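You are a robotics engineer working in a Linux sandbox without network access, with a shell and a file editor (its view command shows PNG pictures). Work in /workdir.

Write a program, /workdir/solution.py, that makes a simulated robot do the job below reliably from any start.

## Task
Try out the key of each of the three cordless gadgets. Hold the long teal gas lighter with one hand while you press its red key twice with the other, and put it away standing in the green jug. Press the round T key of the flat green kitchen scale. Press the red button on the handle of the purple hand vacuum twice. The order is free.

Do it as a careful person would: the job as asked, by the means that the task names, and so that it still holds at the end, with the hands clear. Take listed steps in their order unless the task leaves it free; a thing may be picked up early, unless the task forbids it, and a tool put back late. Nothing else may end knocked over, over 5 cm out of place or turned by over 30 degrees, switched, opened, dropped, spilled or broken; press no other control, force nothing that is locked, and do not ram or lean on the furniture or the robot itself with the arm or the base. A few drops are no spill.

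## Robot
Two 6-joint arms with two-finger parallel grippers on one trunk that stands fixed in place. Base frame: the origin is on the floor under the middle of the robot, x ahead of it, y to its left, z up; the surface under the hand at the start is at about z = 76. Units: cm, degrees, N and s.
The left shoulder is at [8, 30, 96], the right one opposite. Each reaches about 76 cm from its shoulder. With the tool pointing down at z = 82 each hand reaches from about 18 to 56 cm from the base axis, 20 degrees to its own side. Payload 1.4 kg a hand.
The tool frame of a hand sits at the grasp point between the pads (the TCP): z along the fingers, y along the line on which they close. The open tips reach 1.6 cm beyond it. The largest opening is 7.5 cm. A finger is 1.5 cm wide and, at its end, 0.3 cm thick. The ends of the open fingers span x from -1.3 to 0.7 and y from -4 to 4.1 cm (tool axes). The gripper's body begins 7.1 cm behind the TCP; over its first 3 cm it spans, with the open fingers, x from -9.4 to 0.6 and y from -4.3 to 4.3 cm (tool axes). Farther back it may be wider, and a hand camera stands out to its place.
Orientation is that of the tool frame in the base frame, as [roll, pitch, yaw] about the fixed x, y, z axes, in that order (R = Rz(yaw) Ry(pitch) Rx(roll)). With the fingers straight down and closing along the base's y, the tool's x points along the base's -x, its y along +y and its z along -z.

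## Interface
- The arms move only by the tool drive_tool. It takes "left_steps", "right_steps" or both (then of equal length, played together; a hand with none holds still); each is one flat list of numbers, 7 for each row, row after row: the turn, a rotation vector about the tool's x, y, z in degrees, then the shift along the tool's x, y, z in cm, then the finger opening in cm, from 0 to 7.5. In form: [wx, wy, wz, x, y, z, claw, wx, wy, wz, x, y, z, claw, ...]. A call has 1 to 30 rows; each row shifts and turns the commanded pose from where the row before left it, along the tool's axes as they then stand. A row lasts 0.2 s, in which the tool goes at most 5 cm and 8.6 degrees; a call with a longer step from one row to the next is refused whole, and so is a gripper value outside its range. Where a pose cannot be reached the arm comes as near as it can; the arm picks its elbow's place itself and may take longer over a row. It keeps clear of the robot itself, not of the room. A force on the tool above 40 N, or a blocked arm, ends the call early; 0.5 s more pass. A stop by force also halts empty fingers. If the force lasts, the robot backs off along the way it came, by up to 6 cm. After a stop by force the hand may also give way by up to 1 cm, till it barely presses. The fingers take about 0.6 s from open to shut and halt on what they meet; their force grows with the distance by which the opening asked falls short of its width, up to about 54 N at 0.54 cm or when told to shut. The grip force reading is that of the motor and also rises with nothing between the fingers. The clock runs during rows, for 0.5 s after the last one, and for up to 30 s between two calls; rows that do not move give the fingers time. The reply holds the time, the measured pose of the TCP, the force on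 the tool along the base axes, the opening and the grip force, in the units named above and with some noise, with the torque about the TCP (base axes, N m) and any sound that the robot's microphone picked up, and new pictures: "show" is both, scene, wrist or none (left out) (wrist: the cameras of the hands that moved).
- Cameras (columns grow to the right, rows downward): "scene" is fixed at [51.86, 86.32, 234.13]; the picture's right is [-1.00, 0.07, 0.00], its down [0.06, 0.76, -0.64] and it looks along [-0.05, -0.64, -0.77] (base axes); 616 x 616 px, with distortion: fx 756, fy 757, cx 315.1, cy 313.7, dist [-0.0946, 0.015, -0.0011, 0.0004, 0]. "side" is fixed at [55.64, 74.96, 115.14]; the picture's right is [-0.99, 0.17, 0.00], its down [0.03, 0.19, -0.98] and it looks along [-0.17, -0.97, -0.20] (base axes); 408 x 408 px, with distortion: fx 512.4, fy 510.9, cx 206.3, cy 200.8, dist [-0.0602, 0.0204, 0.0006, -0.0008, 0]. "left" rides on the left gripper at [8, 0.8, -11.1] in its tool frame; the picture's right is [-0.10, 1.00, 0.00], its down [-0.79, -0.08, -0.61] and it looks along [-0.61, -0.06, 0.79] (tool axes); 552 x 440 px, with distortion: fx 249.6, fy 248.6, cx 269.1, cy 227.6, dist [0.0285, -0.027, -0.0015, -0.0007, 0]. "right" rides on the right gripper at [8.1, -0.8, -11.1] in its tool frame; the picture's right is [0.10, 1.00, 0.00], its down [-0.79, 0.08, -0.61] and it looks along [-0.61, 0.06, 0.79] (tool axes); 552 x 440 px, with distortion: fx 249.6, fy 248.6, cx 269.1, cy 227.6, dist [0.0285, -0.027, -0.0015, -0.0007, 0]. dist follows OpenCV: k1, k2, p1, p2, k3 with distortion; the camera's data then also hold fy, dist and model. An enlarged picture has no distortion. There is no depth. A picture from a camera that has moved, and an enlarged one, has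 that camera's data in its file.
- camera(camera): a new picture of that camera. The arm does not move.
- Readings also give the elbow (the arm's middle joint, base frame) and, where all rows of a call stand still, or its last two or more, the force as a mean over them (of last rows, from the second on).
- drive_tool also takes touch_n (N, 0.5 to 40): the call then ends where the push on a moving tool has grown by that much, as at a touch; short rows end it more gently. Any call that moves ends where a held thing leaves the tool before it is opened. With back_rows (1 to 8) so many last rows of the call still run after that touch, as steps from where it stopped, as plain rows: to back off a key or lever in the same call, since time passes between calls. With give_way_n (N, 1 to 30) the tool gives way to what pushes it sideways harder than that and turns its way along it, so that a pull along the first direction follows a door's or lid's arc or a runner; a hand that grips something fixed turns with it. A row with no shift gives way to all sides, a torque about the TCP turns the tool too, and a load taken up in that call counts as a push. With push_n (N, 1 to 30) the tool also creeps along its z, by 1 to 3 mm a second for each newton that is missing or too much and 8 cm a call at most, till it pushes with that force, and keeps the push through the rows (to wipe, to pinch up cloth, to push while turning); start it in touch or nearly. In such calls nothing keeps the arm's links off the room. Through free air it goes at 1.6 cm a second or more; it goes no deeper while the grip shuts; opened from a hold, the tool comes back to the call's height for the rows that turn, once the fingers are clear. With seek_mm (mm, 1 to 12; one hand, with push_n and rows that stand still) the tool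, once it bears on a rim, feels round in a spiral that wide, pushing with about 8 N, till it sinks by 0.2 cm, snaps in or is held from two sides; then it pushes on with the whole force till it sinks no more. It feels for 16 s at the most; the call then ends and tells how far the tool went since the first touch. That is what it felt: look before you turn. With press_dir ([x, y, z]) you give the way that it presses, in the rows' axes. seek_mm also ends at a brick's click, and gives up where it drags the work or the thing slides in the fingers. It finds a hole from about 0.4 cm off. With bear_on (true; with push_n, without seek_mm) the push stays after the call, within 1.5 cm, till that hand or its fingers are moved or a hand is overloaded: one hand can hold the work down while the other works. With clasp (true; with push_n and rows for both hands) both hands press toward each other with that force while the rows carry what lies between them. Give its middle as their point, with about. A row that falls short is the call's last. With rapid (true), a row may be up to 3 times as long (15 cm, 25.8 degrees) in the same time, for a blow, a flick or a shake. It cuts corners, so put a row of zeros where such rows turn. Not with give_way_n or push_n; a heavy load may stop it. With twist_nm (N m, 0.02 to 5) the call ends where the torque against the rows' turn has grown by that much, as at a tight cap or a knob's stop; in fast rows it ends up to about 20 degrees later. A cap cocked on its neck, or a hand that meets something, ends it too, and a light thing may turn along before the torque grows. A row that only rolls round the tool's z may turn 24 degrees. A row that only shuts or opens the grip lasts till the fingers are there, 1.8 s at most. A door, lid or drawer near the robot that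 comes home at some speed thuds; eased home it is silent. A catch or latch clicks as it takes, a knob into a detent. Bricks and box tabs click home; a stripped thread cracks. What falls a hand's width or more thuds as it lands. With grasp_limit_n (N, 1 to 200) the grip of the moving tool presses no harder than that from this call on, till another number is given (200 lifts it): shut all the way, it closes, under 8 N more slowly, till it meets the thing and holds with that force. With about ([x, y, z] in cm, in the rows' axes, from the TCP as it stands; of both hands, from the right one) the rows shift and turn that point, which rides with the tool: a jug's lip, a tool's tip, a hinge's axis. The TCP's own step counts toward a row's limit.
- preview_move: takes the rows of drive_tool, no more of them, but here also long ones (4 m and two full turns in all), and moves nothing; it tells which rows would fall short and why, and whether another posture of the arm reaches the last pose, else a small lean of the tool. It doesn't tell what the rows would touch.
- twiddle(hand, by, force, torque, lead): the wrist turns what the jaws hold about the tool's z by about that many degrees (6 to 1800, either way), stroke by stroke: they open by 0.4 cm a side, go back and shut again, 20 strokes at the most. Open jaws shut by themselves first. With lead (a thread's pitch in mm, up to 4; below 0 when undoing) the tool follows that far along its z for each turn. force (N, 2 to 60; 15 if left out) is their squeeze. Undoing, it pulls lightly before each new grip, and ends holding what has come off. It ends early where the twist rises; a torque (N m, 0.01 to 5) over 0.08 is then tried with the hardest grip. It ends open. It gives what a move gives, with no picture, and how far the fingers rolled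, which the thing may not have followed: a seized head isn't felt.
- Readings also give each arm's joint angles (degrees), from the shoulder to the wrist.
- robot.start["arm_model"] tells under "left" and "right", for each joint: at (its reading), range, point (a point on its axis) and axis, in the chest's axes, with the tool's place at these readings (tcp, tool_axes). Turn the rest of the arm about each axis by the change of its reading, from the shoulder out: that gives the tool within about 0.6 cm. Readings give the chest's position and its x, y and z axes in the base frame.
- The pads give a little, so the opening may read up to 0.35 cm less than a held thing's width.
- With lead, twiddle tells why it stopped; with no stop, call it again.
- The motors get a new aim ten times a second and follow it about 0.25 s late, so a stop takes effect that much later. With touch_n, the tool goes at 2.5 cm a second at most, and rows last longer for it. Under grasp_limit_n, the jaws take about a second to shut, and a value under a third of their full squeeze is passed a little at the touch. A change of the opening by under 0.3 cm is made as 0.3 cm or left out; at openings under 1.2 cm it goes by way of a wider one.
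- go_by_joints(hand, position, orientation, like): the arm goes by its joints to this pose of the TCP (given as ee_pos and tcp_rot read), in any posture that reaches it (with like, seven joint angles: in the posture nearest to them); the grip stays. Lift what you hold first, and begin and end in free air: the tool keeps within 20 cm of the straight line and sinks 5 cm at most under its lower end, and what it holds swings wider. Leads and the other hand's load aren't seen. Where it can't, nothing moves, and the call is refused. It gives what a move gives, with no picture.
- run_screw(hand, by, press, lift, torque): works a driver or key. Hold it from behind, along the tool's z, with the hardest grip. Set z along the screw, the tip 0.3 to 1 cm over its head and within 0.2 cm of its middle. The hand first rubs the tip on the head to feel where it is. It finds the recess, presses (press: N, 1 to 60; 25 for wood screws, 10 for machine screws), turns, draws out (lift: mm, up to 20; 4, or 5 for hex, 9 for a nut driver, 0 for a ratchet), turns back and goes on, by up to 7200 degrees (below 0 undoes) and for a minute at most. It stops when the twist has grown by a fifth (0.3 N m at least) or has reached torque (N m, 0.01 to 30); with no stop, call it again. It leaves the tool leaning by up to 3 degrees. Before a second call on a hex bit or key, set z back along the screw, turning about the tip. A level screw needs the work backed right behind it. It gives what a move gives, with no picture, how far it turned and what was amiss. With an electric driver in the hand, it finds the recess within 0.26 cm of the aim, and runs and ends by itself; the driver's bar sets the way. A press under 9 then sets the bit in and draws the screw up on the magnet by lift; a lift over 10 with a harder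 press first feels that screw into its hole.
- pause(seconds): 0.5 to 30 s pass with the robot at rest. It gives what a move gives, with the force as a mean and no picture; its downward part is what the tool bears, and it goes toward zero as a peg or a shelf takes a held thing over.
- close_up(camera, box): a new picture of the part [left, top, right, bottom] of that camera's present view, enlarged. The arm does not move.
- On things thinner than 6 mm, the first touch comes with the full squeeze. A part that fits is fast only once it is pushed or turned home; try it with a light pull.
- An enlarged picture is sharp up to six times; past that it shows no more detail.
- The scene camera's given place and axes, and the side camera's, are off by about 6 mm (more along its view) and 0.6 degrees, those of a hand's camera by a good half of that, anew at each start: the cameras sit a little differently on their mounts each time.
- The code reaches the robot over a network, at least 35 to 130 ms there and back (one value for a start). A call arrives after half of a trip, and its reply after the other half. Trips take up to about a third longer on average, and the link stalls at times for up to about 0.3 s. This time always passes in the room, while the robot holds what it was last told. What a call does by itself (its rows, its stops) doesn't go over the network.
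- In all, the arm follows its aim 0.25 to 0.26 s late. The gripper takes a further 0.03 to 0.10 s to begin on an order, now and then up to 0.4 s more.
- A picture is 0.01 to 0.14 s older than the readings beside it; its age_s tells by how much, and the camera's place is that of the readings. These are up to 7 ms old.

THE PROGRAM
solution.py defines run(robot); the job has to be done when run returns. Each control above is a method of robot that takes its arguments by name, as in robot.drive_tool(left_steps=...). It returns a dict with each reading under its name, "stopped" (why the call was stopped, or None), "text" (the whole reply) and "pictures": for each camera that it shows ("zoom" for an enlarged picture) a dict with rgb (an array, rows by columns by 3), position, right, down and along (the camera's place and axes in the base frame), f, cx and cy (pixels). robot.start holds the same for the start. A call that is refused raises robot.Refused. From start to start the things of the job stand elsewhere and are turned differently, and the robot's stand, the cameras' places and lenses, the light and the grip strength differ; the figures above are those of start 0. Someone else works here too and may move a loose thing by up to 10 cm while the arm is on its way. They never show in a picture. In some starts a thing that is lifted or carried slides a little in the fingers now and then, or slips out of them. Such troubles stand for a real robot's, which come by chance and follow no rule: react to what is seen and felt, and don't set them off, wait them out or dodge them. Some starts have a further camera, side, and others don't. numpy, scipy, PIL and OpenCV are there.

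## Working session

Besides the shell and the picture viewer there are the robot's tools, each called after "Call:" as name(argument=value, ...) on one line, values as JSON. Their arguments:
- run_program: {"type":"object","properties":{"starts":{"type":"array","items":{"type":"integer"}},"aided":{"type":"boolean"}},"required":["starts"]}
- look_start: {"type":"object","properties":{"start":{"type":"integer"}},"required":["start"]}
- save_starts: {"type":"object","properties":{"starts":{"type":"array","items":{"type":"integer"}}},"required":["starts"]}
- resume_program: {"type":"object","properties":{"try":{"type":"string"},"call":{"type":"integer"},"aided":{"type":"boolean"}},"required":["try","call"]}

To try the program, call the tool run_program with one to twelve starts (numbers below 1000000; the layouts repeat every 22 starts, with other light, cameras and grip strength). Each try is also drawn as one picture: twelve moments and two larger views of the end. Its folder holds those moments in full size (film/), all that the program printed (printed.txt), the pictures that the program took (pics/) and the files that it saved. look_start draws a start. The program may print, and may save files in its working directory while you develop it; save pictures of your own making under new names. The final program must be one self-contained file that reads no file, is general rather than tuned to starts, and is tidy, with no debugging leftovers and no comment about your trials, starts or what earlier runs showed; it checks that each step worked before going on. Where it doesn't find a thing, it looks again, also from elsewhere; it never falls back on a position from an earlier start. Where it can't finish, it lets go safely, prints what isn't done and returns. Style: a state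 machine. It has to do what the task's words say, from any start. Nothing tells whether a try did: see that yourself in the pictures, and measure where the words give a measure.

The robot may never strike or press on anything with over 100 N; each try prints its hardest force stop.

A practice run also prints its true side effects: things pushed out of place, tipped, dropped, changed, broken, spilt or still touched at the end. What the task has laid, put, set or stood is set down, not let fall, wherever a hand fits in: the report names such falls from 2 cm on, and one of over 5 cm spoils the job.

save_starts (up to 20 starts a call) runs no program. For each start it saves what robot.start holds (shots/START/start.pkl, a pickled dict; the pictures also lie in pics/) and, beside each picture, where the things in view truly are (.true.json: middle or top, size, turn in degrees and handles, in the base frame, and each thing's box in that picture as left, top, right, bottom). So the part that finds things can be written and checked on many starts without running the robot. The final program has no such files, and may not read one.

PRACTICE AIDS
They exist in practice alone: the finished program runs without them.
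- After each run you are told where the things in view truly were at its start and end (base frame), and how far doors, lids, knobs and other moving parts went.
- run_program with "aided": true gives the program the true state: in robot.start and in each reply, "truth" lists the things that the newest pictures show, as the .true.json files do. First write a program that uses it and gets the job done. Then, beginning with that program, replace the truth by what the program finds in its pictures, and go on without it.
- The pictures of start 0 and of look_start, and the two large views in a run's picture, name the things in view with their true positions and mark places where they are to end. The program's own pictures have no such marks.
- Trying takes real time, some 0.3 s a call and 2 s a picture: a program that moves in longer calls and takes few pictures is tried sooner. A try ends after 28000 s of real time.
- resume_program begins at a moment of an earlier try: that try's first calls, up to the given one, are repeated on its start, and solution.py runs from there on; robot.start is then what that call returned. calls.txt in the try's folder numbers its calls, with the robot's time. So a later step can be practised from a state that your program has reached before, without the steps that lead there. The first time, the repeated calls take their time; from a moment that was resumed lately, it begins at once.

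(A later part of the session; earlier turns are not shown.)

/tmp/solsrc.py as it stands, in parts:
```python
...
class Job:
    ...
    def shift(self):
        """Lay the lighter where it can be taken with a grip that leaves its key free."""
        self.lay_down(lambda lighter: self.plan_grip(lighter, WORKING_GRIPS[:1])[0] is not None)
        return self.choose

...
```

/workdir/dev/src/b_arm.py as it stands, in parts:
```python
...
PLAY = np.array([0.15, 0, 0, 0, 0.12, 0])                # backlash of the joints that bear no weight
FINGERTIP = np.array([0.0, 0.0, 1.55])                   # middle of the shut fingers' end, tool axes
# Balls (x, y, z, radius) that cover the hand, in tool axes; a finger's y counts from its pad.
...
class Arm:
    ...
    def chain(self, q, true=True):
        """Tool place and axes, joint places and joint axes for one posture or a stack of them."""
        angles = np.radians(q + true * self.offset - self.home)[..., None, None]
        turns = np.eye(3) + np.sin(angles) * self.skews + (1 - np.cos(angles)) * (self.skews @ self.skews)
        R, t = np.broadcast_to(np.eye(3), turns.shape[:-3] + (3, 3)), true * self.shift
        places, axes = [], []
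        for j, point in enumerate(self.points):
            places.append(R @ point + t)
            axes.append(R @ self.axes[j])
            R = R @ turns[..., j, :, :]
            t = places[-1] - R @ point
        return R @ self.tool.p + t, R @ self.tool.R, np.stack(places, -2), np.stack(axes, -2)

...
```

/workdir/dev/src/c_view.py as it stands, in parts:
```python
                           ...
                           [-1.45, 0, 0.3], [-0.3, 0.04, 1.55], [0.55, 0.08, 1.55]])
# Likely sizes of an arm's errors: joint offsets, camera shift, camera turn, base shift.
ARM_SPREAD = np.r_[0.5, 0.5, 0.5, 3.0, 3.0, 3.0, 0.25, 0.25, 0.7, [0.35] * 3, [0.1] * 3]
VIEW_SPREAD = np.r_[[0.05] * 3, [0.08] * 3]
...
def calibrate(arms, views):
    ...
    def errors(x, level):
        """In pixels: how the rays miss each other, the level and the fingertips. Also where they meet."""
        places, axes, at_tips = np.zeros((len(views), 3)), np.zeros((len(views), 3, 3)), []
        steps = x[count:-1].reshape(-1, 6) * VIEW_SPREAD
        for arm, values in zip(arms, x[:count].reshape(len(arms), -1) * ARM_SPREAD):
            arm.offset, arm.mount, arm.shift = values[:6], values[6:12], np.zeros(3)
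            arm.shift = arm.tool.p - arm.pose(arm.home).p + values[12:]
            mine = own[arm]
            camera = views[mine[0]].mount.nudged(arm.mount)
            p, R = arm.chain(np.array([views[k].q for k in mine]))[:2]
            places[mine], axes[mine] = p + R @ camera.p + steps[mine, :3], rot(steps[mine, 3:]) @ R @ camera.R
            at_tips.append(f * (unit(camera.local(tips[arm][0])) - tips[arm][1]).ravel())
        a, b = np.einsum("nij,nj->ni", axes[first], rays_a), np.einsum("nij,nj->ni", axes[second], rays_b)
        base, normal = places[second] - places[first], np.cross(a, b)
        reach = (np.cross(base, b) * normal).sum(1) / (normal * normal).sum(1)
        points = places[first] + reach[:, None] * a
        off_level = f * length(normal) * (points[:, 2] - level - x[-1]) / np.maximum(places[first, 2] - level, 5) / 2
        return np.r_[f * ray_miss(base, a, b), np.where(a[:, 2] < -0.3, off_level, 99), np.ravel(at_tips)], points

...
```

View /workdir/start0/pics/000_scene.png

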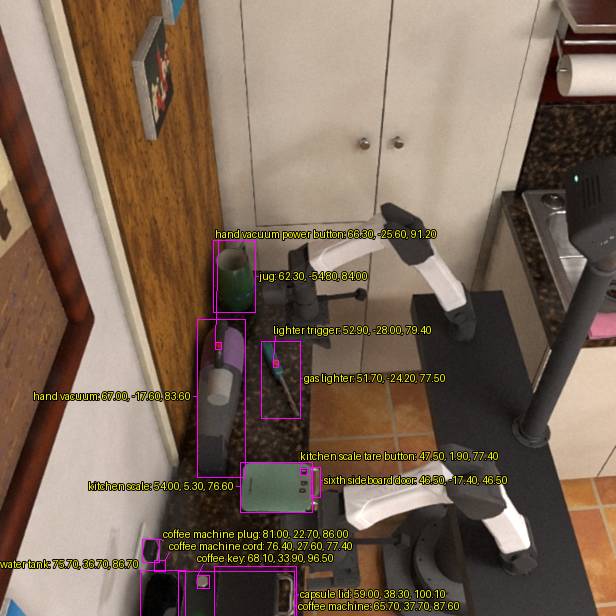

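View /workdir/runs/011_start17/film.png

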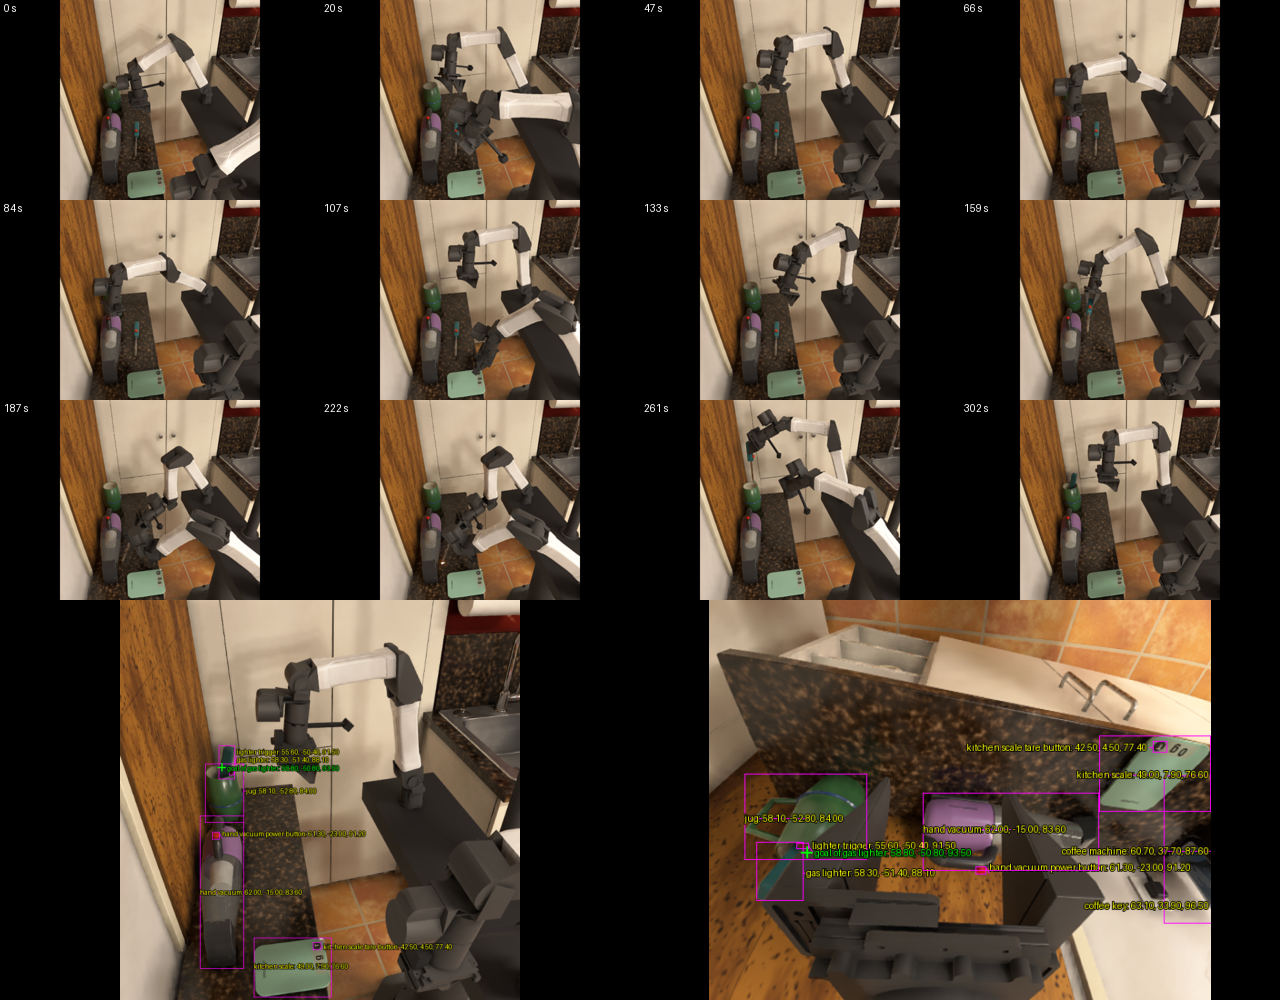

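```bash
cd /workdir/dev; cat sag3.py; cat t17.py; cat x3.py; cat lay.py | head -30
```

```text
"survey-only calibration against the all-view reference"
from sag import *
import S
SP=[(2,'u'),(3,'f'),(4,'h'),(5,'w')]
def ref(run):
    f=f'/tmp/refposes_{run}.pkl'
    if not os.path.exists(f):
        D=data(run); import sag
        out={}
        def grab(x,cams): out['c']=cams(x)
        src=open('sag.py').read().replace("    e=err(x); X=","    GRAB(x,cams); e=err(x); X=")
        g={'GRAB':grab,'__name__':'x'}; exec(src,g); g['ba'](D,SP); pickle.dump(out['c'][:2],open(f,'wb'))
    return pickle.load(open(f,'rb'))
def score(run,arms,vs):
    P,R=ref(run); o=[]
    for v in vs: v.place()
    e=np.array([v.camera.at([0,-10,18])-(P[k]+R[k]@[0,-10,18]) for k,v in enumerate(vs)])
    for a in arms:
        m=[k for k,v in enumerate(vs) if v.arm is a]; far=[k for k in m if vs[k].q[2]<50]
        o.append('%s off %s mean %s far %s max %.2f'%(a.hand[0],a.offset[1:4],e[m].mean(0),e[far].mean(0),length(e[m]).max()))
    return o
if __name__=='__main__':
  for run,_ in runs('012'):
    ref(run); L=getlog(run); arms=[Arm(L[0][2],h) for h in HANDS]; vs=[v for v in viewsof(L,arms).values() if v.f<400]
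    w=calibrate(arms,vs[:12]); print(run,np.median(w[:,2]).round(2),*score(run,arms,vs),sep='\n   ')
from S import *
run=sys.argv[1]; L,arms,V,z=calibrated(run); print(z,[(a.offset,a.mount,a.shift) for a in arms])
ims=[]
for i in map(int,sys.argv[2:]):
    T=truthat(L,i); im=bgr(V[i])
    for th in (VACUUM,JUG,SCALE): im=draw(V[i],th,truepose(T,th),im)
    im=draw(V[i],LIGHTER,truelighter(T),im); cv2.putText(im,str(i),(5,20),0,.7,(255,255,255),2); ims.append(im); print(i,V[i].arm.hand,V[i].q.round())
grid(ims,3,size=(460,367))
def _run(robot):
    j=Job(robot); j.survey(); rig=j.rig; rs=np.random.RandomState(int(robot.start['left_joint angles'][1]*10))
    for a in rig.arms:
        j.park(rig.other(a)); n=0; qs=[]
        while len(qs)<22:
            q=np.array([rs.uniform(15,60) if a is rig.left else rs.uniform(-25,30),rs.uniform(-10,65),rs.uniform(18,135),rs.uniform(-40,80),rs.uniform(55,125),rs.uniform(-105,105)])
            P=a.pose(q); eye=P.at(CAMERA); d=P.R@unit([-.35,0,1])
            if not(95<P.p[2]<115 and 25<P.p[0]<j.poses['vacuum'].p[0]+1 and P.p[1]<14 and d[2]<-.35): continue
            hit=eye+d*(76-eye[2])/d[2]
            if not(j.poses['scale'].p[0]-3<hit[0]<j.poses['vacuum'].p[0]+12 and -55<hit[1]<10): continue
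            if rig.clearance(a,q)>3 and a.balls(q)[0][:,0].max()<j.poses['vacuum'].p[0]+3: qs.append(q)
        while qs:
            q=qs.pop(int(np.argmin([np.abs(q-a.q).sum() for q in qs])))
            if rig.route(a,q): rig.travel(a,q); rig.look(a)
    for a in rig.arms: j.park(a)
import json,pickle,glob,sys
sys.path.insert(0,'dev')
from lib0 import *
def load(i):
    s=pickle.load(open(f'shots/{i}/start.pkl','rb')); T={}
    for f in glob.glob(f'shots/{i}/pics/*.true.json'):
        for t in json.load(open(f))['things']: T.setdefault(t['name'],t)
    return s,T
```

```bash
cd /workdir/dev; cat sag.py; cat sag2.py; time python3 sag3.py
```

```text
"bundle adjustment of many postures with gravity terms"
from S import *
import os
def terms(q):
    a=np.radians(np.cumsum(q[...,1:4],-1)); q5=np.radians(q[...,4]); q6=np.radians(q[...,5])
    u,f,h,w=np.sin(a[...,0]),np.sin(a[...,1]),np.sin(a[...,2])*np.sin(q5),np.cos(a[...,2])*np.cos(q5)
    return dict(u=u,f=f,h=h,w=w,fc=np.cos(a[...,1]),r4=np.cos(a[...,2])*np.cos(q6),r5=np.cos(a[...,2])*np.sin(q6),t6=np.sin(a[...,2])*np.sin(q6),sw=np.tanh(w*15),sh=np.tanh(h*15),
       q1=np.radians(q[...,0]),q2=a[...,0]-.5,q3=np.radians(q[...,2]-80),q4=np.radians(q[...,3]-40),q5=q5-np.pi/2,q6=q6)
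def data(run):
    f=f'/tmp/sag_{run}.pkl'
    L,arms,V,z=calibrated(run); vs=[v for v in V.values() if v.f<400]
    if not os.path.exists(f):
        m=match_features(vs,z); k=np.random.RandomState(0).permutation(len(m[0]))[:9000]; pickle.dump([x[k] for x in m],open(f,'wb'))
    marks=[]; idx=[i for i,v in V.items() if v.f<400]
    for k,v in enumerate(vs):
        T=truthat(L,idx[k])
        for th in(VACUUM,LIGHTER,SCALE):
            P=truelighter(T) if th is LIGHTER else truepose(T,th); key=th._replace(parts=th.parts[1:])
            if not v.sees(body_points(key,P)).all() or length(P.p-v.camera.p)>45: continue
            p,ag=fit(key,[v],P,np.array([2,2,2,.01,.01,.01]),(2.,.8,.4))
            if ag[0,0]>=22 and length(p.p-P.p)<3: marks.append((k,P.p,unit(v.camera.local(p.p))))
    for v in vs: v.rgb=v.rgb[:1].copy() if v not in vs[:12] else v.rgb
    return arms,vs,pickle.load(open(f,'rb')),[np.array(x) for x in zip(*marks)],{a:find_fingertips([v for v in vs[:12] if v.arm is a]) for a in arms}
def ba(D,spec,base={},verbose=False):
    arms,vs,(I,K,A,B),(mk_,MP,MR),tips=D; own={a:[k for k,v in enumerate(vs) if v.arm is a] for a in arms}
    Q={a:np.array([vs[k].q for k in own[a]]) for a in arms}; Tm={a:terms(Q[a]) for a in arms}; n=len(ARM_SPREAD); ns=len(spec)
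    def cams(x):
        P,Rr=np.zeros((len(vs),3)),np.zeros((len(vs),3,3)); t=[]
        for i,a in enumerate(arms):
            v=x[i*(n+ns):(i+1)*(n+ns)]; s=v[n:]*3; v=v[:n]*ARM_SPREAD*np.r_[[3]*3,[1]*9,[30]*3]
            a.offset,a.mount,a.shift=v[:6],v[6:12],v[12:]; q=Q[a].copy()
            for (j,nm),c in list(zip(spec,s))+list(base.items()): q[:,j-1]+=c*Tm[a][nm]
            p,R=a.chain(q)[:2]; m=[vs[k].mount.nudged(a.mount) for k in own[a]]
            P[own[a]]=p+np.einsum('nij,nj->ni',R,np.array([c.p for c in m])); Rr[own[a]]=R@np.array([c.R for c in m])
            t.append(250*(unit(m[0].local(tips[a][0]))-tips[a][1]).ravel())
        return P,Rr,np.ravel(t)
    def err(x):
        P,R,t=cams(x); a,b=np.einsum('nij,nj->ni',R[I],A),np.einsum('nij,nj->ni',R[K],B)
        return np.r_[250*ray_miss(P[K]-P[I],a,b),t,250*(unit(np.einsum('nji,nj->ni',R[mk_],MP-P[mk_]))-MR)[:,:2].ravel()]
    x=np.zeros(2*(n+ns)); N=len(I)
    for i,a in enumerate(arms): x[i*(n+ns):i*(n+ns)+6]=a.offset/ARM_SPREAD[:6]/[3,3,3,1,1,1]
    for tol in(20,10,5,3,2,1,1,.7,.7,.5,.5):
        e=err(x); J=np.array([err(x+s)-e for s in 1e-4*np.eye(len(x))]).T/1e-4; w=1/(tol**2+e**2); w[:N]*=.1
        x-=np.linalg.solve((J.T*w)@J+np.eye(len(x)),(J.T*w)@e+x)
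    e=err(x); X=x.reshape(2,-1)
    print('  miss %.3f marks %.2f (%d)'%(np.median(abs(e[:N])),np.median(abs(e[N+12:])),len(mk_)))
    if verbose>1: print([(k,round(x,1)) for k,x in zip(mk_.tolist(),length(e[N+12:].reshape(-1,2)).tolist())])
    for a,v in zip(arms,X): print('    ',a.hand[0],'off',a.offset,'sh',a.shift,*(['mnt',a.mount] if verbose else []),' '.join('%d%s %.2f'%(j,nm,c) for (j,nm),c in zip(spec,v[n:]*3)))
if __name__=='__main__':
    for run,_ in runs('012'):
        D=data(run); print(run,len(D[1]),len(D[2][0]))
        ba(D,[])
        ba(D,[(2,'u'),(2,'f'),(2,'h'),(3,'f'),(3,'h'),(4,'h'),(5,'w')])
from sag import *
for run,_ in runs('012'):
    D=data(run); print(run)
    pickle.dump(None,open('/tmp/x','wb'))
    ba(D,[(2,'u'),(3,'f'),(4,'h'),(5,'w')],verbose=True)
    ba(D,[],{(2,'u'):.35,(3,'f'):.4,(4,'h'):.4,(5,'w'):-.2})
    pickle.dump([(a.offset,a.mount,a.shift,a.tool.p-a.pose(a.home+.4*np.r_[0,.39,.86,0,0,0]).p) for a in D[0]],open(f'/tmp/ref_{run}.pkl','wb'))
    print('   home err',[a.pose(a.home+.4*np.r_[0,.39,.86,0,0,0]).p-a.tool.p for a in D[0]])
012_start0
   76.09
   l off [ 0.22 -0.38 -0.56] mean [ 0.08 -0.09 -0.07] far [ 0.08 -0.03  0.01] max 0.45
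   r off [-0.07 -0.16  5.46] mean [ 0.18  0.01 -0.11] far [0.29 0.04 0.13] max 0.51
012_start1
   76.08
   l off [ 0.53 -0.44 -2.46] mean [-0.12 -0.23  0.09] far [-0.18 -0.14  0.2 ] max 0.60
   r off [ 0.09 -0.07  0.53] mean [-0.02 -0.1   0.1 ] far [-0.05 -0.11  0.36] max 0.40
012_start20
   76.2
   l off [ 0.11  0.03 -0.61] mean [-0.09 -0.17  0.02] far [-0.13 -0.1   0.11] max 0.45
   r off [-0.01 -0.04 -0.59] mean [-0.02 -0.01 -0.08] far [-0.03  0.03  0.1 ] max 0.35
012_start9
   76.2
   l off [ 0.23 -0.25  0.5 ] mean [-0.01 -0.26 -0.05] far [ 0.08 -0.19  0.14] max 0.63
   r off [-0.16  0.   -0.58] mean [0.04 0.03 0.  ] far [0.02 0.15 0.27] max 0.60
real	0m21.176s
user	0m26.701s
sys	0m1.107s
```

```bash
cd /workdir/dev; cp -r src src_011; python3 - <<'E'
import re
f='src/b_arm.py'; s=open(f).read()
s=s.replace('''FINGERTIP = np''','''SAG = np.array([0.3, 0.15, 0.47])                        # how far upper arm, forearm and hand bend when level
FINGERTIP = np''',1)
s=s.replace('''        angles = np.radians(q + true * self.offset - self.home)[..., None, None]
''','''        angles = np.radians(q + true * self.offset - self.home)
        angles[..., 1:4] += true * np.radians(SAG) * np.sin(np.radians(np.cumsum(q[..., 1:4], -1)))
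        angles = angles[..., None, None]
''')
open(f,'w').write(s)
f='src/c_view.py'; s=open(f).read()
s=s.replace('''# Likely sizes of an arm's errors: joint offsets, camera shift, camera turn, base shift.
''','''# Usual values and likely spread of an arm's errors: joint offsets, camera shift, camera turn, base shift.
ARM_USUAL = np.r_[0, 0.5, -0.15, [0] * 11, 0.1]
''')
s=s.replace("x[:count].reshape(len(arms), -1) * ARM_SPREAD):","ARM_USUAL + x[:count].reshape(len(arms), -1) * ARM_SPREAD):")
open(f,'w').write(s)
E
python3 sag3.py; sed -i 's/ARM_SPREAD = np.r_\[0.5, 0.5, 0.5,/ARM_SPREAD = np.r_[0.4, 0.35, 0.35,/' src/c_view.py; python3 sag3.py
```

```text
012_start0
   76.2
   l off [ 0.17 -0.47 -0.85] mean [ 0.01 -0.1   0.02] far [ 0.   -0.03  0.02] max 0.39
   r off [ 0.05 -0.34  5.23] mean [ 0.11  0.01 -0.03] far [0.21 0.03 0.09] max 0.35
012_start1
   76.16
   l off [ 0.36 -0.51 -2.7 ] mean [-0.18 -0.21  0.18] far [-0.23 -0.12  0.22] max 0.61
   r off [ 0.18 -0.23  0.26] mean [-0.08 -0.1   0.23] far [-0.11 -0.1   0.35] max 0.44
012_start20
   76.28
   l off [-0.03 -0.09 -0.87] mean [-0.14 -0.17  0.11] far [-0.19 -0.1   0.12] max 0.43
   r off [ 0.08 -0.23 -0.85] mean [-0.08 -0.03  0.02] far [-0.11 -0.02  0.05] max 0.30
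012_start9
   76.26
   l off [ 0.11 -0.32  0.22] mean [-0.04 -0.24  0.03] far [ 0.04 -0.15  0.11] max 0.58
   r off [ 0.   -0.12 -0.89] mean [0.  0.  0.1] far [-0.03  0.1   0.19] max 0.40
012_start0
   76.19
   l off [ 0.22 -0.39 -0.96] mean [ 0.03 -0.1   0.02] far [ 0.03 -0.04  0.01] max 0.41
   r off [ 0.14 -0.28  5.09] mean [ 0.14  0.   -0.03] far [0.24 0.03 0.08] max 0.38
012_start1
   76.16
   l off [ 0.35 -0.4  -2.8 ] mean [-0.16 -0.21  0.18] far [-0.2  -0.13  0.22] max 0.59
   r off [ 0.25 -0.22  0.19] mean [-0.06 -0.1   0.23] far [-0.09 -0.11  0.35] max 0.45
012_start20
   76.27
   l off [ 0.11 -0.14 -0.92] mean [-0.13 -0.19  0.1 ] far [-0.17 -0.11  0.1 ] max 0.45
   r off [ 0.19 -0.22 -0.93] mean [-0.07 -0.03  0.01] far [-0.1  -0.02  0.02] max 0.26
012_start9
   76.25
   l off [ 0.19 -0.3   0.14] mean [-0.03 -0.25  0.03] far [ 0.06 -0.15  0.1 ] max 0.58
   r off [ 0.14 -0.15 -0.96] mean [0.03 0.01 0.11] far [-0.03  0.11  0.16] max 0.38
```

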